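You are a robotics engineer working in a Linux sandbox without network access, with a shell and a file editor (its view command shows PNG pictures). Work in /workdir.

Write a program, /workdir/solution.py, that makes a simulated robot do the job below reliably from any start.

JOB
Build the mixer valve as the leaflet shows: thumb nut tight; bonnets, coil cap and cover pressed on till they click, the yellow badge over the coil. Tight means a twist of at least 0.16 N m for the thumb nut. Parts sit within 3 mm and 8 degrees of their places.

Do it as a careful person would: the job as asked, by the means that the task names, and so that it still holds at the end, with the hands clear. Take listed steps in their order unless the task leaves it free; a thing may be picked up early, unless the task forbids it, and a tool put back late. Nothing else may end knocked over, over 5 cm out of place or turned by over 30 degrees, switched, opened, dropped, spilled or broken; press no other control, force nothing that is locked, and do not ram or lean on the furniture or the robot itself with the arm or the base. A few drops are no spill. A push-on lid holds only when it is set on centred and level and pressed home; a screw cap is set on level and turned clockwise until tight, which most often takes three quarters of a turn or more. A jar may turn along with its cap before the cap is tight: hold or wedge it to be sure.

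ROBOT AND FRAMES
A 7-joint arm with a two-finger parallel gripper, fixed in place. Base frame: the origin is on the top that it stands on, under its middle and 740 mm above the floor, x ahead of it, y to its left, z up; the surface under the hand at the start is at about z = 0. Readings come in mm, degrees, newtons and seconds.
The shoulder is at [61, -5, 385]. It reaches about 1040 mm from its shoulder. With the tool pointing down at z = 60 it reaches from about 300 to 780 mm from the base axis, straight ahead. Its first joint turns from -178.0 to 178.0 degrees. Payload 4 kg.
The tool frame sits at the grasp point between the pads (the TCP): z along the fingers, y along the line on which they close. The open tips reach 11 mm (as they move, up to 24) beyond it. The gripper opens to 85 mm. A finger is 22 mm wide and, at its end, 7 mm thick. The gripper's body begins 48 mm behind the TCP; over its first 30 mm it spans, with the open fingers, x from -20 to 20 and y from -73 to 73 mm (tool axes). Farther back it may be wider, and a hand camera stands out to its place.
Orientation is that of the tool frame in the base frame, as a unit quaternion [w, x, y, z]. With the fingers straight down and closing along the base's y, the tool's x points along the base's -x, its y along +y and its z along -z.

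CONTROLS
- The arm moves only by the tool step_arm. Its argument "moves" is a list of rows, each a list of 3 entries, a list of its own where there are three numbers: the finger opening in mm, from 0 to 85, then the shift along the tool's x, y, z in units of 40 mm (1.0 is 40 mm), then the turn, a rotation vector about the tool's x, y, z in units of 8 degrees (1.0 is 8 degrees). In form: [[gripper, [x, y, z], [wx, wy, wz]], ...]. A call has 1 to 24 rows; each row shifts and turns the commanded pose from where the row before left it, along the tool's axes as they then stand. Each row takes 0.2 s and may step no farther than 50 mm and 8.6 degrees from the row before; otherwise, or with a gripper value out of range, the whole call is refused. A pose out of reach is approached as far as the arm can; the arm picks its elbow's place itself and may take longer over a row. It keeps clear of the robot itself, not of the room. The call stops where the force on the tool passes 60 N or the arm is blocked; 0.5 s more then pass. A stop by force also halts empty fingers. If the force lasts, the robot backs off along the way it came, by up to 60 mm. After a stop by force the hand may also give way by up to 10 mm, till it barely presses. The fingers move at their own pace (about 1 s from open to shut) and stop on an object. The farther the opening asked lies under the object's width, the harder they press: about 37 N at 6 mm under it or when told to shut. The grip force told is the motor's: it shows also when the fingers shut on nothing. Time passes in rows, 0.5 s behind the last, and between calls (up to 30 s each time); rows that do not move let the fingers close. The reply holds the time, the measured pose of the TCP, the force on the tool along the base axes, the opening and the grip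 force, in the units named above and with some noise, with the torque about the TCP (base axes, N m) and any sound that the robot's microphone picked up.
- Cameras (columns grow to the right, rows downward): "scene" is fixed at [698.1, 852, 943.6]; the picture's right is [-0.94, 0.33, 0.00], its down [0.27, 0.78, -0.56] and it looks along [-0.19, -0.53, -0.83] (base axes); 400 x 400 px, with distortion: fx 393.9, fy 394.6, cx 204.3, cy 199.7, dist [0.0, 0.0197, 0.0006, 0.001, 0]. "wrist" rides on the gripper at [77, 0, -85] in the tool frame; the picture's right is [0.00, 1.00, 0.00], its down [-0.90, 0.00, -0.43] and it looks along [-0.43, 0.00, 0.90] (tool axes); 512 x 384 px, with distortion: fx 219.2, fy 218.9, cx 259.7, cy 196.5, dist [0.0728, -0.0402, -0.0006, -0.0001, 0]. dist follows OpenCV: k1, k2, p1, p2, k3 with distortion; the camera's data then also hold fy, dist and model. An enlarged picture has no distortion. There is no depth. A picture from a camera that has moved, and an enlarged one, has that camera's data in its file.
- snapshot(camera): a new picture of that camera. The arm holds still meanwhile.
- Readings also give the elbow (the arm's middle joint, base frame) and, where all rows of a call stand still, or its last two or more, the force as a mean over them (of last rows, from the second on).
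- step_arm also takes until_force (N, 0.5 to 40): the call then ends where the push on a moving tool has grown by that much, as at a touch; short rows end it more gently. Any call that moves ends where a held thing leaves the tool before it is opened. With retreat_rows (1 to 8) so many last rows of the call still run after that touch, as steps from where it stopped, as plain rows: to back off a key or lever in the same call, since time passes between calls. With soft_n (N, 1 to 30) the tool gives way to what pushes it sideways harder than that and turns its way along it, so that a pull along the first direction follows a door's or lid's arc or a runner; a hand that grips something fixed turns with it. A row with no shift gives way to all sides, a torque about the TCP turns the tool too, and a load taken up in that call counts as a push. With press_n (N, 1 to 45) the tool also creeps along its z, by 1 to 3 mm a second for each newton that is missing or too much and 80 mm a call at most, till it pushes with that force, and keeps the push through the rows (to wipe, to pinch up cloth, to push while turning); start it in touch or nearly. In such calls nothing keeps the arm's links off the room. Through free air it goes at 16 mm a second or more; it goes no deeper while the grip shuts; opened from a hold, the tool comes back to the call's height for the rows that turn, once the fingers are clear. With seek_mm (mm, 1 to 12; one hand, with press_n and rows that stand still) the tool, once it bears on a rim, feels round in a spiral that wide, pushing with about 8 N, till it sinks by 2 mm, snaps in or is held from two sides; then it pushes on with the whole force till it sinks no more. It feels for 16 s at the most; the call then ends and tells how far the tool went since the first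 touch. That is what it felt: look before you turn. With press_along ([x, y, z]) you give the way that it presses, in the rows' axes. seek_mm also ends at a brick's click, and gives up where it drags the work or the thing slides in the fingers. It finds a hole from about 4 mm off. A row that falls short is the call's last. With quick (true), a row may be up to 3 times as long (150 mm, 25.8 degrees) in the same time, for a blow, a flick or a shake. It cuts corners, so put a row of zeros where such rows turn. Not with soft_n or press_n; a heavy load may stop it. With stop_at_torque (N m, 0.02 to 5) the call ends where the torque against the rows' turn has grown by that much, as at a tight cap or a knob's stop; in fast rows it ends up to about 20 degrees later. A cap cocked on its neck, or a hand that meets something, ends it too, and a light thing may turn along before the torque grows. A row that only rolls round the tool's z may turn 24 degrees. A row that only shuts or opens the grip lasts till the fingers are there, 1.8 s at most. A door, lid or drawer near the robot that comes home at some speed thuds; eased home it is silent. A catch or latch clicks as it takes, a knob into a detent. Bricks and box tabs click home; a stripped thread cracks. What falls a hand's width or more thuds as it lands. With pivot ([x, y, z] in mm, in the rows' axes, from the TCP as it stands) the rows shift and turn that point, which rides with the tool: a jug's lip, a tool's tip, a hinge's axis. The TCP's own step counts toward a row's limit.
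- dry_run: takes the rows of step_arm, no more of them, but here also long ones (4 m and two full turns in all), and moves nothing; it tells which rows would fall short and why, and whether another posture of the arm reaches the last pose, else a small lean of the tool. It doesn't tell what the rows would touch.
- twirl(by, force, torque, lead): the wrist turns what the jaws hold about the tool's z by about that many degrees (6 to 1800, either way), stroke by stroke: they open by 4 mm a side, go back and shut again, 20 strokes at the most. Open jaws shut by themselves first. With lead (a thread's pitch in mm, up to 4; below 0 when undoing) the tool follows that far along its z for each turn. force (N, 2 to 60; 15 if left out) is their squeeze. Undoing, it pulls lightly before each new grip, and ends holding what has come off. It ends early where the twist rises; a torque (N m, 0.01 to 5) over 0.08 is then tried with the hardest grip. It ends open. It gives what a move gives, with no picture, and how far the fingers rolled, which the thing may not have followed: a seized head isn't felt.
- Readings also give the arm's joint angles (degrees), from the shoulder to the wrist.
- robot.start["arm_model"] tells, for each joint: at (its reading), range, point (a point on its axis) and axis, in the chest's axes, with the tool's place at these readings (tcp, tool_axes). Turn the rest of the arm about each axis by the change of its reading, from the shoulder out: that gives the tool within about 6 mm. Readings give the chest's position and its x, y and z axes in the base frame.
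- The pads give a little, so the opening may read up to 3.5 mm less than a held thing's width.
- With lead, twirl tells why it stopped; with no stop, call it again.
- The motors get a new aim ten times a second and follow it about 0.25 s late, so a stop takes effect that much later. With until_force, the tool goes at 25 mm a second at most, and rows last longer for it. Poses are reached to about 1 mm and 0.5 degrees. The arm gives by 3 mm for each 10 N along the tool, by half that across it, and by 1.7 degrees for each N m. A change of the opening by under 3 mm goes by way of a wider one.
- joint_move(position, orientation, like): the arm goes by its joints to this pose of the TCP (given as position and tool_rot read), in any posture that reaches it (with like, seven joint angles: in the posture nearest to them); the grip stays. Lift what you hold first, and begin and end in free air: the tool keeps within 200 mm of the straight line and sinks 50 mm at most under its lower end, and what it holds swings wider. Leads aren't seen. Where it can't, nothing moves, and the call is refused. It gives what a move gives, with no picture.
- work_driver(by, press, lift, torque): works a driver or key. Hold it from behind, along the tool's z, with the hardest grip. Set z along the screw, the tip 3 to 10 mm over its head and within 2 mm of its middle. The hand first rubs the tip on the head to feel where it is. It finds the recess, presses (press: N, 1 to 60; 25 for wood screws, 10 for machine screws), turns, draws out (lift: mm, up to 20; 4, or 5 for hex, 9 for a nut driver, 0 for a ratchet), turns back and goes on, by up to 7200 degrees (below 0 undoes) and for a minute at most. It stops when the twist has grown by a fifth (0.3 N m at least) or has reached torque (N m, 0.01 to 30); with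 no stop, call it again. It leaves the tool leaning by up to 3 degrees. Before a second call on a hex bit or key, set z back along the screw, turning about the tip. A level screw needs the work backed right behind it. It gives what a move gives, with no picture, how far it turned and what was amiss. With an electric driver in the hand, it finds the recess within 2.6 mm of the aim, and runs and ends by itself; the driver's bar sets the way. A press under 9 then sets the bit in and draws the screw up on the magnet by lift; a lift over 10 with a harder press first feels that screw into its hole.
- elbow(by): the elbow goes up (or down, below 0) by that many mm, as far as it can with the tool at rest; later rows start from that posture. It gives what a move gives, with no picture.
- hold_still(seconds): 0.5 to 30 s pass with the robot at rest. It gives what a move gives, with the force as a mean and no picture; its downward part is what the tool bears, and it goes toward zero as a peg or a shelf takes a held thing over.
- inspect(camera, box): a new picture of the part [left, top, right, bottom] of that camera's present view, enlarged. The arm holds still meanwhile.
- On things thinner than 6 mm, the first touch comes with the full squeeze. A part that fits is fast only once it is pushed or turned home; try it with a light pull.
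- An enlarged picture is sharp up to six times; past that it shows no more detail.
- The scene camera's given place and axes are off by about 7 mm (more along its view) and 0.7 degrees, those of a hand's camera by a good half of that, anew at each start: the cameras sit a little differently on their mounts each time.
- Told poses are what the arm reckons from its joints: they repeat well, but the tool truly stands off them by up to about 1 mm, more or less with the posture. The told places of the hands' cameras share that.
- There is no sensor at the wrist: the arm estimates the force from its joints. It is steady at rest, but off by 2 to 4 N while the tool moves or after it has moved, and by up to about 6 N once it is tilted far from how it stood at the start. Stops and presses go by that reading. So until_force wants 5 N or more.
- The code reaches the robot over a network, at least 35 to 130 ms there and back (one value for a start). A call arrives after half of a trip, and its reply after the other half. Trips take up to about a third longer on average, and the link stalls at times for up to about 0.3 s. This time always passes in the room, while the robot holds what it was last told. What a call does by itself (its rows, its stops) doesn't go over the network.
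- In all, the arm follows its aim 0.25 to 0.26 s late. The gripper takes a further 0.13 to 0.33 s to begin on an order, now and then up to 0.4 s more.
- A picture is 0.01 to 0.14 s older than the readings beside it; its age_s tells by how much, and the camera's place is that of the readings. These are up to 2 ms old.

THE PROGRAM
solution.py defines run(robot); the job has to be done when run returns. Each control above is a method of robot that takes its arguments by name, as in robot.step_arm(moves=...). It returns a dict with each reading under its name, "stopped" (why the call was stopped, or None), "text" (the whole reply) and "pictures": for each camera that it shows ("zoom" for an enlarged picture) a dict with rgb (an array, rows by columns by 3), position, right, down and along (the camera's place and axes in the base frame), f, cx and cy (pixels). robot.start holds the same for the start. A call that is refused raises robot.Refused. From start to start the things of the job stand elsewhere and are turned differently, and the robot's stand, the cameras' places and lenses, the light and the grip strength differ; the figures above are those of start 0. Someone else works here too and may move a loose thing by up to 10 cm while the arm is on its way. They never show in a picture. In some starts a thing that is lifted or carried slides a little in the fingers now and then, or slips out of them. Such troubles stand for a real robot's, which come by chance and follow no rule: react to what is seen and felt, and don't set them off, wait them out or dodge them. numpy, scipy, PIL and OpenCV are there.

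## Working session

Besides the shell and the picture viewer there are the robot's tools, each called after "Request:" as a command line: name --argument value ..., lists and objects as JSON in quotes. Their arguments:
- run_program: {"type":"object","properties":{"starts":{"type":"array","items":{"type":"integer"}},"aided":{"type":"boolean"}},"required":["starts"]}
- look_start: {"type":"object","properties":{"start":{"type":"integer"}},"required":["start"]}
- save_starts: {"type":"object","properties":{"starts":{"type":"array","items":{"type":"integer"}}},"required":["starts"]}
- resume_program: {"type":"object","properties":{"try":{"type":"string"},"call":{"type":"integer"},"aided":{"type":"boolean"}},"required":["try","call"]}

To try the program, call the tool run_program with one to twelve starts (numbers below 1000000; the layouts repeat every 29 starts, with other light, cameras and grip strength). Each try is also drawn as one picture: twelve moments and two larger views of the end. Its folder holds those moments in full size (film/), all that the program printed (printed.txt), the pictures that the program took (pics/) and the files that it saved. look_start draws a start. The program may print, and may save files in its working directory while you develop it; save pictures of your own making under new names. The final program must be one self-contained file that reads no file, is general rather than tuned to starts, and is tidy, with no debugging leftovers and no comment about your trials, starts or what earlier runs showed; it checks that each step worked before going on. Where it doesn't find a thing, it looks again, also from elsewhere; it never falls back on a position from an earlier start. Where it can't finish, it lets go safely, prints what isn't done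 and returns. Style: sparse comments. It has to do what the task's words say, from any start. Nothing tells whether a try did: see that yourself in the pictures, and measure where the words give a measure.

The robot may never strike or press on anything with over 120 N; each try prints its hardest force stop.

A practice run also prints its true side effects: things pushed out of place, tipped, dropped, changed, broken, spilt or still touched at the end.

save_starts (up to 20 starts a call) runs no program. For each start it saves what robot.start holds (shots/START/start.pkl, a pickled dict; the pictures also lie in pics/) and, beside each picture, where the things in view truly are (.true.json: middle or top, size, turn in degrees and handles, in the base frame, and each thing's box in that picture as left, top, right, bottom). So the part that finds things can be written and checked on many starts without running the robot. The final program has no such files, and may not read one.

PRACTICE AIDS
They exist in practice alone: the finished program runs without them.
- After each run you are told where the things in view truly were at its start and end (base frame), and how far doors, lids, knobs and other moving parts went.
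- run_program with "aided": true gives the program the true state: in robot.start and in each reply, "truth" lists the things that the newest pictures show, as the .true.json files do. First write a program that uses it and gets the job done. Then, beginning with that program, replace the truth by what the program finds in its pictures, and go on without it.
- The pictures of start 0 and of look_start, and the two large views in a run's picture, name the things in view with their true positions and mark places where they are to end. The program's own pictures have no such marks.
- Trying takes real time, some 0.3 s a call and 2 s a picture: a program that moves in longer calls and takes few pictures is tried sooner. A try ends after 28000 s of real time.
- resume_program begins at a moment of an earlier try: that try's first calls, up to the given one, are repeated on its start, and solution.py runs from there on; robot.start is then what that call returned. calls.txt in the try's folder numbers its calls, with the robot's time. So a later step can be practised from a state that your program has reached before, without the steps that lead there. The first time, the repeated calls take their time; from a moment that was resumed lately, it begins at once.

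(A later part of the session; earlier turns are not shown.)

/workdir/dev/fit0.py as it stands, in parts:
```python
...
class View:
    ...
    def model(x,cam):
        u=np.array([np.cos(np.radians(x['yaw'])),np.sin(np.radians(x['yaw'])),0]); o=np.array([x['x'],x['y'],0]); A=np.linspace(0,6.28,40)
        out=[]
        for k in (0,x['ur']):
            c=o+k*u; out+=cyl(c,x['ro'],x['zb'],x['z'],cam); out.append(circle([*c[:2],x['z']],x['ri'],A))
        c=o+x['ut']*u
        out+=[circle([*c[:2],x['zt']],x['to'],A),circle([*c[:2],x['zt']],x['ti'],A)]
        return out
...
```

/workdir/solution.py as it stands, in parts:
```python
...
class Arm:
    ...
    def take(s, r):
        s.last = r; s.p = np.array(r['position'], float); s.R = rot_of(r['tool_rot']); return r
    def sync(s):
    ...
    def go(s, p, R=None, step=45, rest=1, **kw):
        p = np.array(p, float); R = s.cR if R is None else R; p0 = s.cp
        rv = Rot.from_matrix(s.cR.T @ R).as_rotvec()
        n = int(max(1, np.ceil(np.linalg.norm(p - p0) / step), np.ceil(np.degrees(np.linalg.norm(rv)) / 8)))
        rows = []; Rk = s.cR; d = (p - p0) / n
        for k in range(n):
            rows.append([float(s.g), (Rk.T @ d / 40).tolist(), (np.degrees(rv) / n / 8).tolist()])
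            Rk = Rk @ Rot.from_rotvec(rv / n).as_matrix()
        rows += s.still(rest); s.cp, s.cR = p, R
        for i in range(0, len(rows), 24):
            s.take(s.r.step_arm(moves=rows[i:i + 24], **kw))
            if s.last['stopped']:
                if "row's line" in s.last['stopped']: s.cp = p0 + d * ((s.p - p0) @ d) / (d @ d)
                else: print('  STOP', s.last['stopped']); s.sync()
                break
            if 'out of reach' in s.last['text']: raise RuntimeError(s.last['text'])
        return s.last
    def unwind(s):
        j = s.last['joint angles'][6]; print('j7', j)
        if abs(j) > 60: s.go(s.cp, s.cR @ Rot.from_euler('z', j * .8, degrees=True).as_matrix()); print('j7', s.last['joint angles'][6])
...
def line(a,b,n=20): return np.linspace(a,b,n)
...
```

```bash
mkdir -p /workdir/src && cd /workdir && cat > src/a_core.py <<'EOF'
"""Builds the mixer valve. Lengths are in mm, angles in degrees, places in the base frame."""
from dataclasses import dataclass

import cv2
import numpy as np
from scipy import ndimage
from scipy.optimize import least_squares
from scipy.spatial.transform import Rotation

UP = np.array([0.0, 0.0, 1.0])
FLAT = np.array([1.0, 1.0, 0.0])
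SHOULDER = np.array([60.0, 0.0, 385.0])
WRIST_TO_TCP = 309.4
CAMERA = np.array([77.0, 0.0, -85.0])
CAMERA_AXES = np.array([[0, 1, 0], [-0.9021, 0, -0.4315], [-0.4315, 0, 0.9021]]).T

# The valve body, along its axis from the blue seat, and its heights.
BLUE, RED, POST, TUBE, MIDDLE = 0.0, -54.0, -27.0, 45.0, -1.8
DECK, SEAT_TOP, TUBE_TOP, POST_TOP = 75.3, 93.4, 102.7, 135.0


class Trouble(Exception):
    """A step went wrong."""


def unit(angle):
    return np.array([np.cos(np.radians(angle)), np.sin(np.radians(angle)), 0.0])


def heading(v):
    return np.degrees(np.arctan2(v[1], v[0]))


def wrap(angle, period=360):
    return (angle + period / 2) % period - period / 2


def apart(a, b):
    return np.hypot(a[0] - b[0], a[1] - b[1])


def turn(vector):
    return Rotation.from_rotvec(vector, degrees=True).as_matrix()


def turn_between(a, b):
    return Rotation.from_matrix(a.T @ b).as_rotvec(degrees=True)


def down(yaw, lean=0.0):
    """Tool axes: the camera on the side of yaw, the fingers leaning that way by lean."""
    return np.array([unit(yaw), unit(yaw - 90), -UP]).T @ turn([0, lean, 0])


def tip(opening):
    """How far the fingertips reach beyond the TCP."""
    return np.sqrt(57.15 ** 2 - (opening / 2 - 5) ** 2) - 32.1


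def in_reach(p, axes):
    return 262 < np.linalg.norm(p - WRIST_TO_TCP * axes[:, 2] - SHOULDER) < 722


class Arm:
    """Moves the tool to poses and keeps track of the commanded one (aim, aim_axes)."""

    def __init__(self, robot):
        self.robot = robot
        self.opening = 85.0
        self.heard = []
        self.read(robot.start)
        self.adopt()

    def read(self, reply):
        w, x, y, z = reply["tool_rot"]
        self.reply = reply
        self.p = np.array(reply["position"], float)
        self.axes = Rotation.from_quat([x, y, z, w]).as_matrix()
        self.width = reply["width"]
        self.heard += [line for line in reply["text"].splitlines() if line.startswith("heard")]
        return reply

    def adopt(self, share=1.0):
        if share == 1.0:
            self.aim, self.aim_axes = self.p.copy(), self.axes.copy()
        else:
            self.aim = self.aim + share * (self.p - self.aim)
            self.aim_axes = self.aim_axes @ turn(share * turn_between(self.aim_axes, self.axes))

    def still(self, count):
        return [[float(self.opening), [0, 0, 0], [0, 0, 0]]] * count

    def rows(self, p, axes, step):
        spin = turn_between(self.aim_axes, axes)
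        count = int(max(1, np.ceil(np.linalg.norm(p - self.aim) / step), np.ceil(np.linalg.norm(spin) / 8)))
        shift = (p - self.aim) / count
        return [[float(self.opening), (shift @ self.aim_axes @ turn(spin * k / count) / 40).tolist(),
                 (spin / count / 8).tolist()] for k in range(count)]

    def can_reach(self, p, axes):
        return "fall short" not in self.robot.dry_run(moves=self.rows(p, axes, 150)[:24])["text"]

    def send(self, rows, **options):
        for k in range(0, len(rows), 24):
            reply = self.read(self.robot.step_arm(moves=rows[k:k + 24], **options))
            if reply["stopped"]:
                return reply["stopped"]
            if "out of reach" in reply["text"]:
                return "out of reach"
        return None

    def move(self, p, axes=None, step=40):
        """A straight move through free air."""
        p, axes = np.array(p, float), self.aim_axes if axes is None else axes
        stopped = self.send(self.rows(p, axes, step) + self.still(1))
        if stopped:
            self.adopt()
            raise Trouble(stopped)
        self.aim, self.aim_axes = p, axes
        self.adopt(0.5)

    def feel(self, p, force=6, step=2.5):
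        """A straight move that ends at a touch; tells whether it touched."""
        p, start = np.array(p, float), self.aim
        stopped = self.send(self.rows(p, self.aim_axes, step), until_force=force)
        if not stopped:
            self.aim = p
        elif "row's line" in stopped:
            way = (p - start) / np.linalg.norm(p - start)
            self.aim = start + way * ((self.p - start) @ way)
        else:
            self.adopt()
            raise Trouble(stopped)
        return bool(stopped)

    def grip(self, opening):
        self.opening = min(opening, 85.0)
        self.send(self.still(2))

    def unwind(self):
        for _ in range(2):
            roll = self.reply["joint angles"][6]
            if abs(roll) > 70:
                self.move(self.aim, self.aim_axes @ turn([0, 0, 0.8 * roll]))


class View:
    """An enlarged picture of the hand camera; mount is that camera's own shift and turn."""

    def __init__(self, picture, mount):
        self.rgb = picture["rgb"]
        self.soft = cv2.GaussianBlur(self.rgb.astype(np.float32), (0, 0), 1.2)
        u, _, v = np.linalg.svd(np.array([picture["right"], picture["down"], picture["along"]]).T)
        self.told = np.array(picture["position"], float), u @ v
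        self.f, self.centre = picture["f"], np.array([picture["cx"], picture["cy"]])
        self.remount(mount)

    def remount(self, mount):
        position, axes = self.told
        self.eye, self.axes = position + axes @ mount[:3], axes @ turn(mount[3:])

    def pixels(self, points):
        d = (points - self.eye) @ self.axes
        return d[..., :2] / np.maximum(d[..., 2:], 1) * self.f + self.centre

    def on_level(self, pixels, z):
        flat = (np.asarray(pixels, float) - self.centre) / self.f
        ray = np.concatenate([flat, np.ones_like(flat[..., :1])], -1) @ self.axes.T
        return self.eye + ray * (z - self.eye[2]) / ray[..., 2:]

    def inside(self, pixels, margin=3):
        return np.all((pixels > margin) & (pixels < np.array(self.rgb.shape[1::-1]) - 1 - margin), -1)

    def sample(self, pixels, image=None):
        grid = pixels.reshape(-1, pixels.shape[-2], 2).astype(np.float32)
        out = cv2.remap(self.soft if image is None else image, grid[..., 0], grid[..., 1], cv2.INTER_LINEAR,
                        borderMode=cv2.BORDER_REPLICATE)
        return out.reshape(pixels.shape[:-1] + out.shape[2:])

    def colour(self, points):
        return np.median(self.sample(self.pixels(points)), 0)

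    def edges(self, curves, reach):
        """The strongest edge within reach pixels across each point of the curves."""
        curves = [self.pixels(c) for c in curves]
        at = np.vstack(curves)
        normal = np.vstack([np.gradient(c, axis=0) for c in curves])[:, ::-1] * [1, -1]
        normal /= np.linalg.norm(normal, axis=1, keepdims=True) + 1e-9
        t = np.arange(-reach - 1, reach + 1.01, 0.5)
        profile = self.sample(at[:, None] + t[:, None] * normal[:, None])
        level = profile.mean((1, 2))[:, None]
        slope = np.linalg.norm(profile[:, 2:] - profile[:, :-2], axis=-1) / (0.05 * level + 2.5)
        t = t[1:-1]
        k = np.clip(np.argmax(slope * np.exp(-0.5 * (t / reach) ** 2), 1), 1, len(t) - 2)
        a, b, c = (slope[np.arange(len(k)), k + j] for j in (-1, 0, 1))
        offset = t[k] + 0.5 * np.clip(0.5 * (a - c) / np.minimum(a - 2 * b + c, -1e-6), -1, 1)
        weight = np.clip(b - 0.3, 0, 1) * ((b >= a) & (b >= c) & self.inside(at))
        return at + offset[:, None] * normal, normal, weight


def ring(centre, radius, start=0, end=351, count=40):
    angle = np.radians(np.linspace(start, end, count))
    return centre + radius * np.stack([np.cos(angle), np.sin(angle), 0 * angle], -1)


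def outline(foot, radius, height, eye):
    """The arcs that bound an upright cylinder as seen from eye."""
    facing = heading(eye - foot)
    half = np.degrees(np.arccos(min(1, radius / max(apart(eye, foot), 1e-6))))
    arcs = [ring(foot + height * UP, radius, facing + half, facing + 360 - half, 24)]
    return arcs + [ring(foot, radius, facing - 0.9 * half - 1, facing + 0.9 * half + 1, 20)]


def fit(views, model, guess, spread, reaches=(8, 5, 3, 2)):
    """Fits model(values, view), a list of curves, to the edges; also tells the share that lies on one."""
    guess, spread = np.array(guess, float), np.array(spread, float)
    values = guess
    for reach in reaches:
        found = [view.edges(model(values, view), reach) for view in views]
        weight = np.concatenate([w for _, _, w in found])

        def misses(v):
            return np.concatenate([((view.pixels(np.vstack(model(v, view))) - at) * normal).sum(1)
                                   for view, (at, normal, _) in zip(views, found)])

        values = least_squares(lambda v: np.concatenate([misses(v) * weight, (v - guess) / spread]), values,
                               loss="soft_l1" if reach > 5 else "cauchy", f_scale=max(0.6, reach / 4),
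                               max_nfev=8).x
    return values, np.mean(weight * (abs(misses(values)) < 1.5))


def tints(rgb):
    """Green against magenta and red against blue, whatever the brightness."""
    r, g, b = np.moveaxis(np.log(np.asarray(rgb, np.float32) + 6), -1, 0)
    return np.stack([g - (r + b) / 2, r - b], -1)


def is_red(rgb):
    return (rgb[..., 0] > 1.9 * rgb[..., 1] + 6) & (rgb[..., 0] > 1.9 * rgb[..., 2] + 6)


def is_blue(rgb):
    return (rgb[..., 2] > 1.6 * rgb[..., 0] + 6) & (rgb[..., 2] > 1.25 * rgb[..., 1] + 3)


def is_yellow(rgb):
    return (rgb[..., 1] > 1.5 * rgb[..., 2] + 4) & (rgb[..., 0] > rgb[..., 1]) & (rgb[..., 0] < 1.6 * rgb[..., 1])


def patches(view, mask, z, close=1.5):
    """The middle, length, breadth and heading of each patch of the mask, taken to lie at height z."""
    size = int(close * view.f / max(view.eye[2] - z, 1)) * 2 + 1
    mask = cv2.morphologyEx(mask.astype(np.uint8), cv2.MORPH_CLOSE,
                            cv2.getStructuringElement(cv2.MORPH_ELLIPSE, (size, size)))
    out = []
    for contour in cv2.findContours(mask, cv2.RETR_EXTERNAL, cv2.CHAIN_APPROX_NONE)[0]:
        if len(contour) >= 6:
            (x, y), (a, b), angle = cv2.minAreaRect(view.on_level(contour[:, 0], z)[:, :2].astype(np.float32))
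            out.append((np.array([x, y, z]), max(a, b), min(a, b), angle + 90 * (b > a)))
    return out


def seat_pairs(view):
    """Guesses of the body (x, y, heading) from a red and a blue patch the right way apart."""
    reds, blues = ([p for p, length, breadth, _ in patches(view, test(view.soft), SEAT_TOP - 8, 4)
                    if breadth > 20 and length < 48] for test in (is_red, is_blue))
    pairs = [(abs(apart(r, b) - abs(RED)), [b[0], b[1], heading(b - r)]) for r in reds for b in blues]
    return [body for miss, body in sorted(pairs) if miss < 8]


def body_edges(values, view):
    x, y, yaw, z = values[:4]
    if len(values) > 4:
        view.remount(values[4:])
    blue, red, tube = (np.array([x, y, z]) + u * unit(yaw) for u in (BLUE, RED, TUBE))
    curves = [ring(tube + TUBE_TOP * UP, 7.1)]
    for seat in blue, red:
        curves += outline(seat + DECK * UP, 14.47, SEAT_TOP - DECK, view.eye) + [ring(seat + SEAT_TOP * UP, 9.93)]
    return curves


def calibrate(views, guess):
    """The body's place and the camera's mount, from views all round the body."""
    spread = np.array([30, 30, 20, 1.0, 3, 3, 3, 0.3, 0.3, 0.3])
    guess = np.concatenate([guess[:3], np.zeros(7)])
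    marks = []
    for view in views:
        for near in seat_pairs(view)[:1]:
            single, share = fit([view], body_edges, [*near, 0], [30, 30, 20, 3], (12, 8, 5, 3))
            if share > 0.45:
                marks.append((view, single))
    if len(marks) < 4:
        raise Trouble("the valve body does not show clearly")

    def seats(values, view):
        return view.pixels(np.array([[*values[:2], values[3] + SEAT_TOP] + u * unit(values[2]) for u in (BLUE, RED)]))

    seen = [seats(single, view) for view, single in marks]

    def misses(values):
        for view, _ in marks:
            view.remount(values[4:])
        return np.concatenate([(seats(values, view) - at).ravel() for (view, _), at in zip(marks, seen)]
                              + [(values - guess) / spread])

    rough = least_squares(misses, guess, loss="soft_l1").x
    values, share = fit([view for view, _ in marks], body_edges, rough, spread, (4, 3, 2))
    if share < 0.5:
        raise Trouble("the views of the valve body disagree")
    return values
EOF
cat > src/job0.py <<'EOF'


class Job:
    def __init__(self, robot):
        self.robot = robot
        self.arm = Arm(robot)
        self.lens = robot.start["pictures"]["wrist"]
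        self.mount = np.zeros(6)

    def picture(self, box):
        return View(self.robot.inspect(camera="wrist", box=[int(v) for v in box])["pictures"]["zoom"], self.mount)

    def look(self, point, span):
        """An enlarged picture that shows span mm to each side of the point."""
        arm, lens = self.arm, self.lens
        d = (point - arm.p - arm.axes @ CAMERA) @ arm.axes @ CAMERA_AXES - self.mount[:3]
        d[2] = max(d[2], 20)
        half = np.clip(span / d[2] * lens["f"], 32, 191) * np.array([4 / 3, 1])
        middle = np.clip(d[:2] / d[2] * lens["f"] + [lens["cx"], lens["cy"]], half, np.array([512, 384]) - half)
        return self.picture([*(middle - half), *(middle + half)])

    def camera_to(self, eye, yaw, lean):
        axes = down(yaw, lean)
        self.arm.move(eye - axes @ CAMERA, axes)

    def find_body(self):
        arm = self.arm
        arm.move(arm.aim * FLAT + 350 * UP)
        arm.unwind()
        scene = self.robot.start["pictures"]["scene"]
        ahead = heading(scene["position"] - scene["along"] * scene["position"][2] / scene["along"][2] - SHOULDER)
        for radius, side in (520, 0), (420, 20), (420, -20), (380, 45), (380, -45):
            spot = SHOULDER * FLAT + radius * unit(ahead + side)
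            self.camera_to(spot + 450 * UP, ahead + side, 20)
            for span in 170, 300:
                for x, y, yaw in seat_pairs(self.look(spot + DECK * UP, span)):
                    view = self.look(np.array([x, y, SEAT_TOP]), 75)
                    for near in seat_pairs(view):
                        body, share = fit([view], body_edges, [*near, 0], [30, 30, 20, 3], (12, 8, 5, 3))
                        if share > 0.5:
                            return body
        raise Trouble("the valve body is not to be seen")

    def measure_body(self, rough):
        arm = self.arm
        middle, yaw = np.array([*rough[:2], 0]) - 5 * unit(rough[2]), rough[2]
        arm.move(middle + 340 * UP, down(yaw))
        views = []
        for z, spin, lean in (250, 0, 0), (185, 60, 0), (175, 105, 0), (200, 0, 25), (185, -60, 0), (185, 25, -10):
            axes = down(yaw + spin, lean)
            arm.move(middle + z * UP - axes[:, 0] * FLAT * 1.5 * max(lean, 0), axes)
            views.append(self.look(middle + 88 * UP, 68))
        values = calibrate(views, rough)
        self.origin, self.yaw, self.mount = np.array([values[0], values[1], values[3]]), values[2], values[4:]

    def on_body(self, u, z=0.0):
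        return self.origin + u * unit(self.yaw) + z * UP
EOF
cat > dev/dbg.py <<'EOF'


import pickle as _pk, sys as _sys
np.set_printoptions(suppress=True, precision=2, linewidth=200)
LOG = []
def _picture(self, box):
    r = self.robot.inspect(camera="wrist", box=[int(v) for v in box])
    f = _sys._getframe(1); names = []
    while f and len(names) < 3:
        if f.f_code.co_name not in ('look', '<listcomp>', '<lambda>'): names.append(f.f_code.co_name)
        f = f.f_back
    LOG.append(dict(tag=getattr(self, 'tag', '') + ' ' + '<'.join(names[:2]), pic=r['pictures']['zoom'], p=self.arm.p, R=self.arm.axes, w=self.arm.width,
                    truth=r.get('truth'), mount=self.mount, t=self.arm.reply['time'], body=(getattr(self, 'origin', None), getattr(self, 'yaw', None))))
    return View(r["pictures"]["zoom"], self.mount)
Job.picture = _picture
EOF
cat > dev/e7.py <<'EOF'
def run(robot):
    try: main(robot)
    finally: _pk.dump(LOG, open('log.pkl', 'wb'))
def main(robot):
    j = Job(robot); a = j.arm
    b = j.find_body(); j.measure_body(b); print(b, j.origin, round(j.yaw,2), j.mount)
    a.move(a.aim*FLAT+340*UP); a.grip(85)
    done=set()
    for u in (-270, 0, 250):
        S=j.on_body(u); j.camera_to(S+440*UP, j.yaw, 15 if u<0 else 22); j.tag='tile'; T={}
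        for w in (-270,0,270):
            j.look(S+w*unit(j.yaw+90)+30*unit(j.yaw),190)
            for t in LOG[-1]['truth']: T[tuple(t['centre'])]=t
        for c,t in T.items():
            du=(np.array(c)-S)@unit(j.yaw)
            if c not in done and (du<135 or u>0) and t['name'] not in('leaflet','keeper rest'):
                done.add(c); j.tag='zoom '+t['name']; j.look(np.array(c),40 if t['size'][0]<100 else 110)
    print(len(done))
EOF
cat src/a_core.py src/job0.py dev/dbg.py dev/e7.py > solution.py
```

```text
(no output)
```

Request:
run_program --starts '[3,4,9,11,16,18,20,24]' --aided true

```text
start 3: the program ran to its end; ended at 36 s after 46 calls; force stops 0; side effects: none; picture: runs/011_start3/film.png
truly, at the start (base frame, mm): ceramic sleeve middle [465.0, -336.0, 16.0], turned -173.0 degrees; flow piston middle [403.0, -86.0, 11.0], turned 163.0 degrees; piston spring middle [354.0, -284.0, 10.0], turned -151.0 degrees; ceramic sleeve middle [479.0, -186.0, 16.0], turned 144.0 degrees; flow piston middle [433.0, -154.0, 11.0], turned 170.0 degrees; piston spring middle [285.0, -337.0, 10.0], turned 171.0 degrees; keeper strip middle [662.0, -347.0, 16.0], turned 178.0 degrees; solenoid plunger middle [680.0, -135.0, 19.0], turned -178.0 degrees; copper coil middle [769.0, -109.0, 14.0], turned 156.0 degrees; blue bonnet middle [346.0, -115.0, 16.0], turned 157.0 degrees; red bonnet middle [368.0, -357.0, 16.0], turned 180.0 degrees; thumb nut middle [686.0, -259.0, 8.0], turned -150.0 degrees; coil cap middle [911.0, -198.0, 8.0], turned 166.0 degrees; valve cover middle [860.0, -328.0, 41.0], turned -174.0 degrees; keeper rest middle [662.0, -347.0, 7.0], turned 178.0 degrees; leaflet middle [653.0, -493.0, 133.0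], turned 178.0 degrees
truly, at the end (base frame, mm): ceramic sleeve middle [465.0, -336.0, 16.0], turned -173.0 degrees; flow piston middle [403.0, -86.0, 11.0], turned 163.0 degrees; piston spring middle [354.0, -284.0, 10.0], turned -151.0 degrees; ceramic sleeve middle [479.0, -186.0, 16.0], turned 144.0 degrees; flow piston middle [433.0, -154.0, 11.0], turned 170.0 degrees; piston spring middle [285.0, -337.0, 10.0], turned 171.0 degrees; keeper strip middle [662.0, -347.0, 16.0], turned 178.0 degrees; solenoid plunger middle [680.0, -135.0, 19.0], turned -178.0 degrees; copper coil middle [769.0, -109.0, 14.0], turned 156.0 degrees; blue bonnet middle [346.0, -115.0, 16.0], turned 157.0 degrees; red bonnet middle [368.0, -357.0, 16.0], turned 180.0 degrees; thumb nut middle [686.0, -259.0, 8.0], turned -150.0 degrees; coil cap middle [911.0, -198.0, 8.0], turned 166.0 degrees; valve cover middle [860.0, -328.0, 41.0], turned -174.0 degrees; leaflet middle [653.0, -493.0, 133.0], turned 178.0 degrees; keeper rest middle [662.0, -347.0, 7.0], turned 178.0 degrees
[ 557.94 -267.82    0.05   -8.24] [ 552.79 -264.96    0.03] 0.07 [ 2.98  3.93 -8.11 -0.42 -0.52 -0.11]
14

start 4: the program ran to its end; ended at 35 s after 46 calls; force stops 0; side effects: none; picture: runs/011_start4/film.png
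truly, at the start (base frame, mm): ceramic sleeve middle [428.0, 186.0, 16.0], turned -138.0 degrees; flow piston middle [468.0, 196.0, 11.0], turned -148.0 degrees; piston spring middle [377.0, 247.0, 10.0], turned -112.0 degrees; ceramic sleeve middle [559.0, 110.0, 16.0], turned -159.0 degrees; flow piston middle [469.0, 55.0, 11.0], turned -109.0 degrees; piston spring middle [366.0, 113.0, 10.0], turned -123.0 degrees; keeper strip middle [710.0, 307.0, 16.0], turned -135.0 degrees; solenoid plunger middle [575.0, 348.0, 19.0], turned -128.0 degrees; copper coil middle [564.0, 429.0, 14.0], turned -125.0 degrees; blue bonnet middle [299.0, 27.0, 16.0], turned -139.0 degrees; red bonnet middle [408.0, 140.0, 16.0], turned -118.0 degrees; thumb nut middle [520.0, 300.0, 8.0], turned -153.0 degrees; coil cap middle [696.0, 509.0, 8.0], turned -149.0 degrees; valve cover middle [869.0, 424.0, 41.0], turned -104.0 degrees
truly, at the end (base frame, mm): ceramic sleeve middle [428.0, 186.0, 16.0], turned -138.0 degrees; flow piston middle [468.0, 196.0, 11.0], turned -148.0 degrees; piston spring middle [377.0, 247.0, 10.0], turned -112.0 degrees; ceramic sleeve middle [559.0, 110.0, 16.0], turned -159.0 degrees; flow piston middle [469.0, 55.0, 11.0], turned -109.0 degrees; piston spring middle [366.0, 113.0, 10.0], turned -123.0 degrees; keeper strip middle [710.0, 307.0, 16.0], turned -135.0 degrees; solenoid plunger middle [575.0, 348.0, 19.0], turned -128.0 degrees; copper coil middle [564.0, 429.0, 14.0], turned -125.0 degrees; blue bonnet middle [299.0, 27.0, 16.0], turned -139.0 degrees; red bonnet middle [408.0, 140.0, 16.0], turned -118.0 degrees; thumb nut middle [520.0, 300.0, 8.0], turned -153.0 degrees; coil cap middle [696.0, 509.0, 8.0], turned -149.0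 degrees; valve cover middle [869.0, 424.0, 41.0], turned -104.0 degrees; keeper rest middle [710.0, 307.0, 7.0], turned -135.0 degrees; leaflet middle [763.0, 50.0, 133.0], turned -116.0 degrees
[576.26 210.33  44.78 -11.92] [576.69 203.65   0.02] 46.79 [  0.13   5.11 -10.39   0.17   1.31  -1.75]
14

start 9: the program ran to its end; ended at 36 s after 46 calls; force stops 0; side effects: none; picture: runs/011_start9/film.png
truly, at the start (base frame, mm): ceramic sleeve middle [434.0, 298.0, 16.0], turned -153.0 degrees; flow piston middle [370.0, 110.0, 11.0], turned -124.0 degrees; piston spring middle [392.0, 230.0, 10.0], turned -119.0 degrees; ceramic sleeve middle [637.0, 99.0, 16.0], turned -143.0 degrees; flow piston middle [518.0, -34.0, 11.0], turned -146.0 degrees; piston spring middle [451.0, -55.0, 10.0], turned -147.0 degrees; keeper strip middle [689.0, 206.0, 16.0], turned -119.0 degrees; solenoid plunger middle [747.0, 307.0, 19.0], turned -117.0 degrees; copper coil middle [649.0, 444.0, 14.0], turned -123.0 degrees; blue bonnet middle [310.0, 143.0, 16.0], turned -141.0 degrees; red bonnet middle [375.0, -82.0, 16.0], turned -104.0 degrees; thumb nut middle [504.0, 312.0, 8.0], turned -159.0 degrees; coil cap middle [587.0, 473.0, 8.0], turned -99.0 degrees; valve cover middle [904.0, 353.0, 41.0], turned -127.0 degrees
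truly, at the end (base frame, mm): ceramic sleeve middle [434.0, 298.0, 16.0], turned -153.0 degrees; flow piston middle [370.0, 110.0, 11.0], turned -124.0 degrees; piston spring middle [392.0, 230.0, 10.0], turned -119.0 degrees; ceramic sleeve middle [637.0, 99.0, 16.0], turned -143.0 degrees; piston spring middle [451.0, -55.0, 10.0], turned -147.0 degrees; keeper strip middle [689.0, 206.0, 16.0], turned -119.0 degrees; solenoid plunger middle [747.0, 307.0, 19.0], turned -117.0 degrees; copper coil middle [649.0, 444.0, 14.0], turned -123.0 degrees; blue bonnet middle [310.0, 143.0, 16.0], turned -141.0 degrees; thumb nut middle [504.0, 312.0, 8.0], turned -159.0 degrees; coil cap middle [587.0, 473.0, 8.0], turned -99.0 degrees; valve cover middle [904.0, 353.0, 41.0], turned -127.0 degrees; keeper rest middle [689.0, 206.0, 7.0], turned -119.0 degrees; leaflet middle [810.0, 24.0, 133.0], turned -136.0 degrees
[579.96 198.87  44.95   2.49] [578.27 201.84  -0.52] 45.03 [ 0.   -0.31  3.31 -0.11 -0.5  -0.12]
14

start 11: the program ran to its end; ended at 35 s after 46 calls; force stops 0; side effects: none; picture: runs/011_start11/film.png
truly, at the start (base frame, mm): ceramic sleeve middle [527.0, -335.0, 16.0], turned -167.0 degrees; flow piston middle [358.0, -124.0, 11.0], turned -151.0 degrees; piston spring middle [288.0, -327.0, 10.0], turned 174.0 degrees; ceramic sleeve middle [416.0, -190.0, 16.0], turned -156.0 degrees; flow piston middle [418.0, -334.0, 11.0], turned 179.0 degrees; piston spring middle [268.0, -192.0, 10.0], turned 166.0 degrees; keeper strip middle [725.0, -275.0, 16.0], turned 174.0 degrees; solenoid plunger middle [799.0, -257.0, 19.0], turned 142.0 degrees; copper coil middle [709.0, -120.0, 14.0], turned 145.0 degrees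; blue bonnet middle [365.0, -307.0, 16.0], turned 170.0 degrees; red bonnet middle [214.0, -347.0, 16.0], turned -147.0 degrees; thumb nut middle [598.0, -74.0, 8.0], turned -149.0 degrees; coil cap middle [823.0, -124.0, 8.0], turned -142.0 degrees; valve cover middle [890.0, -369.0, 41.0], turned 148.0 degrees; leaflet middle [525.0, -492.0, 133.0], turned -176.0 degrees
truly, at the end (base frame, mm): ceramic sleeve middle [527.0, -335.0, 16.0], turned -167.0 degrees; flow piston middle [358.0, -124.0, 11.0], turned -151.0 degrees; ceramic sleeve middle [416.0, -190.0, 16.0], turned -156.0 degrees; piston spring middle [268.0, -192.0, 10.0], turned 166.0 degrees; keeper strip middle [725.0, -275.0, 16.0], turned 174.0 degrees; solenoid plunger middle [799.0, -257.0, 19.0], turned 142.0 degrees; copper coil middle [709.0, -120.0, 14.0], turned 145.0 degrees; thumb nut middle [598.0, -74.0, 8.0], turned -149.0 degrees; coil cap middle [823.0, -124.0, 8.0], turned -142.0 degrees; valve cover middle [890.0, -369.0, 41.0], turned 148.0 degrees; keeper rest middle [725.0, -275.0, 7.0], turned 174.0 degrees; leaflet middle [525.0, -492.0, 133.0], turned -176.0 degrees
[ 554.07 -268.53    0.27    6.94] [ 552.4  -264.33   -0.69] 1.53 [-1.75  2.98  8.63  0.11  0.08 -1.21]
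14

start 16: the program ran to its end; ended at 38 s after 46 calls; force stops 0; side effects: none; picture: runs/011_start16/film.png
truly, at the start (base frame, mm): ceramic sleeve middle [405.0, 264.0, 16.0], turned -169.0 degrees; flow piston middle [381.0, 148.0, 11.0], turned -110.0 degrees; piston spring middle [346.0, 178.0, 10.0], turned -113.0 degrees; ceramic sleeve middle [474.0, 128.0, 16.0], turned -130.0 degrees; flow piston middle [455.0, 192.0, 11.0], turned -130.0 degrees; piston spring middle [361.0, 10.0, 10.0], turned -99.0 degrees; keeper strip middle [694.0, 317.0, 16.0], turned -125.0 degrees; solenoid plunger middle [527.0, 363.0, 19.0], turned -118.0 degrees; copper coil middle [606.0, 499.0, 14.0], turned -125.0 degrees; blue bonnet middle [452.0, 39.0, 16.0], turned -115.0 degrees; red bonnet middle [510.0, -36.0, 16.0], turned -105.0 degrees; thumb nut middle [578.0, 352.0, 8.0], turned -147.0 degrees; coil cap middle [707.0, 545.0, 8.0], turned -116.0 degrees; valve cover middle [849.0, 397.0, 41.0], turned -130.0 degrees
truly, at the end (base frame, mm): ceramic sleeve middle [405.0, 264.0, 16.0], turned -169.0 degrees; flow piston middle [381.0, 148.0, 11.0], turned -110.0 degrees; piston spring middle [346.0, 178.0, 10.0], turned -113.0 degrees; ceramic sleeve middle [474.0, 128.0, 16.0], turned -130.0 degrees; flow piston middle [455.0, 192.0, 11.0], turned -130.0 degrees; piston spring middle [361.0, 10.0, 10.0], turned -99.0 degrees; keeper strip middle [694.0, 317.0, 16.0], turned -125.0 degrees; solenoid plunger middle [527.0, 363.0, 19.0], turned -118.0 degrees; copper coil middle [606.0, 499.0, 14.0], turned -125.0 degrees; blue bonnet middle [452.0, 39.0, 16.0], turned -115.0 degrees; red bonnet middle [510.0, -36.0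, 16.0], turned -105.0 degrees; thumb nut middle [578.0, 352.0, 8.0], turned -147.0 degrees; coil cap middle [707.0, 545.0, 8.0], turned -116.0 degrees; valve cover middle [849.0, 397.0, 41.0], turned -130.0 degrees; keeper rest middle [694.0, 317.0, 7.0], turned -125.0 degrees; leaflet middle [787.0, 112.0, 133.0], turned -136.0 degrees
[572.58 199.63  44.47  -7.27] [576.36 202.68  -0.04] 44.67 [ 0.36 -4.11 -6.77  0.02 -0.55 -0.17]
14

start 18: the program crashed; ended at 30 s after 21 calls; force stops 0; side effects: none; picture: runs/011_start18/film.png
truly, at the start (base frame, mm): ceramic sleeve middle [462.0, 146.0, 16.0], turned -153.0 degrees; flow piston middle [407.0, 144.0, 11.0], turned -161.0 degrees; piston spring middle [308.0, 86.0, 10.0], turned -164.0 degrees; ceramic sleeve middle [330.0, -2.0, 16.0], turned 148.0 degrees; flow piston middle [313.0, 50.0, 11.0], turned 158.0 degrees; piston spring middle [366.0, -58.0, 10.0], turned 148.0 degrees; keeper strip middle [671.0, -47.0, 16.0], turned 150.0 degrees; solenoid plunger middle [663.0, 18.0, 19.0], turned 170.0 degrees; copper coil middle [764.0, 45.0, 14.0], turned 164.0 degrees; blue bonnet middle [247.0, 162.0, 16.0], turned 160.0 degrees; red bonnet middle [200.0, -80.0, 16.0], turned -158.0 degrees; thumb nut middle [550.0, 80.0, 8.0], turned 158.0 degrees; coil cap middle [876.0, 32.0, 8.0], turned -147.0 degrees; valve cover middle [823.0, -143.0, 41.0], turned 151.0 degrees
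truly, at the end (base frame, mm): ceramic sleeve middle [462.0, 146.0, 16.0], turned -153.0 degrees; flow piston middle [407.0, 144.0, 11.0], turned -161.0 degrees; piston spring middle [308.0, 86.0, 10.0], turned -164.0 degrees; ceramic sleeve middle [330.0, -2.0, 16.0], turned 148.0 degrees; flow piston middle [313.0, 50.0, 11.0], turned 158.0 degrees; piston spring middle [366.0, -58.0, 10.0], turned 148.0 degrees; keeper strip middle [671.0, -47.0, 16.0], turned 150.0 degrees; solenoid plunger middle [663.0, 18.0, 19.0], turned 170.0 degrees; copper coil middle [764.0, 45.0, 14.0], turned 164.0 degrees; blue bonnet middle [247.0, 162.0, 16.0], turned 160.0 degrees; red bonnet middle [200.0, -80.0, 16.0], turned -158.0 degrees; thumb nut middle [550.0, 80.0, 8.0], turned 158.0 degrees; coil cap middle [876.0, 32.0, 8.0], turned -147.0 degrees; valve cover middle [823.0, -143.0, 41.0], turned 151.0 degrees
[501.38 -14.05   0.18  -2.66] [501.4  -13.17   0.11] 0.56 [-2.89 -0.7  -1.88 -0.17  0.45 -0.29]
Traceback (most recent call last):
  File "solution.py", line 384, in run
    try: main(robot)
         ~~~~^^^^^^^
  File "solution.py", line 392, in main
    S=j.on_body(u); j.camera_to(S+440*UP, j.yaw, 15 if u<0 else 22); j.tag='tile'; T={}
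                    ~~~~~~~~~~~^^^^^^^^^^^^^^^^^^^^^^^^^^^^^^^^^^^^
  File "solution.py", line 334, in camera_to
    self.arm.move(eye - axes @ CAMERA, axes)
    ~~~~~~~~~~~~~^^^^^^^^^^^^^^^^^^^^^^^^^^^
  File "solution.py", line 118, in move
    raise Trouble(stopped)
<run_path>.Trouble: out of reach

start 20: the program ran to its end; ended at 36 s after 46 calls; force stops 0; side effects: none; picture: runs/011_start20/film.png
truly, at the start (base frame, mm): ceramic sleeve middle [420.0, 256.0, 16.0], turned -169.0 degrees; flow piston middle [375.0, 200.0, 11.0], turned -115.0 degrees; piston spring middle [386.0, -11.0, 10.0], turned -173.0 degrees; ceramic sleeve middle [529.0, 224.0, 16.0], turned -156.0 degrees; flow piston middle [546.0, 104.0, 11.0], turned -157.0 degrees; piston spring middle [351.0, 122.0, 10.0], turned -151.0 degrees; keeper strip middle [710.0, 298.0, 16.0], turned -126.0 degrees; solenoid plunger middle [581.0, 457.0, 19.0], turned -169.0 degrees; copper coil middle [618.0, 409.0, 14.0], turned -106.0 degrees; blue bonnet middle [317.0, 80.0, 16.0], turned -161.0 degrees; red bonnet middle [459.0, -121.0, 16.0], turned -158.0 degrees; thumb nut middle [605.0, 329.0, 8.0], turned -125.0 degrees; coil cap middle [652.0, 526.0, 8.0], turned -170.0 degrees; valve cover middle [873.0, 409.0, 41.0], turned -116.0 degrees; leaflet middle [658.0, 32.0, 133.0], turned -137.0 degrees; keeper rest middle [710.0, 298.0, 7.0], turned -126.0 degrees
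truly, at the end (base frame, mm): ceramic sleeve middle [420.0, 256.0, 16.0], turned -169.0 degrees; flow piston middle [375.0, 200.0, 11.0], turned -115.0 degrees; piston spring middle [386.0, -11.0, 10.0], turned -173.0 degrees; ceramic sleeve middle [529.0, 224.0, 16.0], turned -156.0 degrees; flow piston middle [546.0, 104.0, 11.0], turned -157.0 degrees; piston spring middle [351.0, 122.0, 10.0], turned -151.0 degrees; keeper strip middle [710.0, 298.0, 16.0], turned -126.0 degrees; solenoid plunger middle [581.0, 457.0, 19.0], turned -169.0 degrees; copper coil middle [618.0, 409.0, 14.0], turned -106.0 degrees; blue bonnet middle [317.0, 80.0, 16.0], turned -161.0 degrees; red bonnet middle [459.0, -121.0, 16.0], turned -158.0 degrees; thumb nut middle [605.0, 329.0, 8.0], turned -125.0 degrees; coil cap middle [652.0, 526.0, 8.0], turned -170.0 degrees; valve cover middle [873.0, 409.0, 41.0], turned -116.0 degrees; keeper rest middle [710.0, 298.0, 7.0], turned -126.0 degrees; leaflet middle [658.0, 32.0, 133.0], turned -137.0 degrees
[577.   201.97  45.19  -5.98] [576.93 202.91  -0.54] 44.56 [-2.15  1.47 -4.82  0.19  0.15  0.68]
14

start 24: the program ran to its end; ended at 38 s after 46 calls; force stops 0; side effects: none; picture: runs/011_start24/film.png
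truly, at the start (base frame, mm): ceramic sleeve middle [390.0, 215.0, 16.0], turned -133.0 degrees; flow piston middle [351.0, 121.0, 11.0], turned -111.0 degrees; piston spring middle [332.0, 143.0, 10.0], turned -134.0 degrees; ceramic sleeve middle [504.0, 73.0, 16.0], turned -120.0 degrees; flow piston middle [386.0, 95.0, 11.0], turned -113.0 degrees; piston spring middle [485.0, 41.0, 10.0], turned -131.0 degrees; keeper strip middle [712.0, 301.0, 16.0], turned -141.0 degrees; solenoid plunger middle [535.0, 374.0, 19.0], turned -128.0 degrees; copper coil middle [586.0, 422.0, 14.0], turned -160.0 degrees; blue bonnet middle [289.0, 50.0, 16.0], turned -107.0 degrees; red bonnet middle [501.0, -65.0, 16.0], turned -149.0 degrees; thumb nut middle [635.0, 327.0, 8.0], turned -115.0 degrees; coil cap middle [763.0, 456.0, 8.0], turned -133.0 degrees; valve cover middle [840.0, 400.0, 41.0], turned -129.0 degrees
truly, at the end (base frame, mm): ceramic sleeve middle [390.0, 215.0, 16.0], turned -133.0 degrees; flow piston middle [351.0, 121.0, 11.0], turned -111.0 degrees; piston spring middle [332.0, 143.0, 10.0], turned -134.0 degrees; ceramic sleeve middle [504.0, 73.0, 16.0], turned -120.0 degrees; flow piston middle [386.0, 95.0, 11.0], turned -113.0 degrees; piston spring middle [485.0, 41.0, 10.0], turned -131.0 degrees; keeper strip middle [712.0, 301.0, 16.0], turned -141.0 degrees; solenoid plunger middle [535.0, 374.0, 19.0], turned -128.0 degrees; copper coil middle [586.0, 422.0, 14.0], turned -160.0 degrees; blue bonnet middle [289.0, 50.0, 16.0], turned -107.0 degrees; thumb nut middle [635.0, 327.0, 8.0], turned -115.0 degrees; coil cap middle [763.0, 456.0, 8.0], turned -133.0 degrees; valve cover middle [840.0, 400.0, 41.0], turned -129.0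 degrees; keeper rest middle [712.0, 301.0, 7.0], turned -141.0 degrees; leaflet middle [774.0, 38.0, 133.0], turned -153.0 degrees
[581.7  200.11  44.64   0.83] [578.37 203.02  -0.41] 45.08 [ 0.16 -0.06  0.75 -0.31 -0.64 -0.61]
14
```

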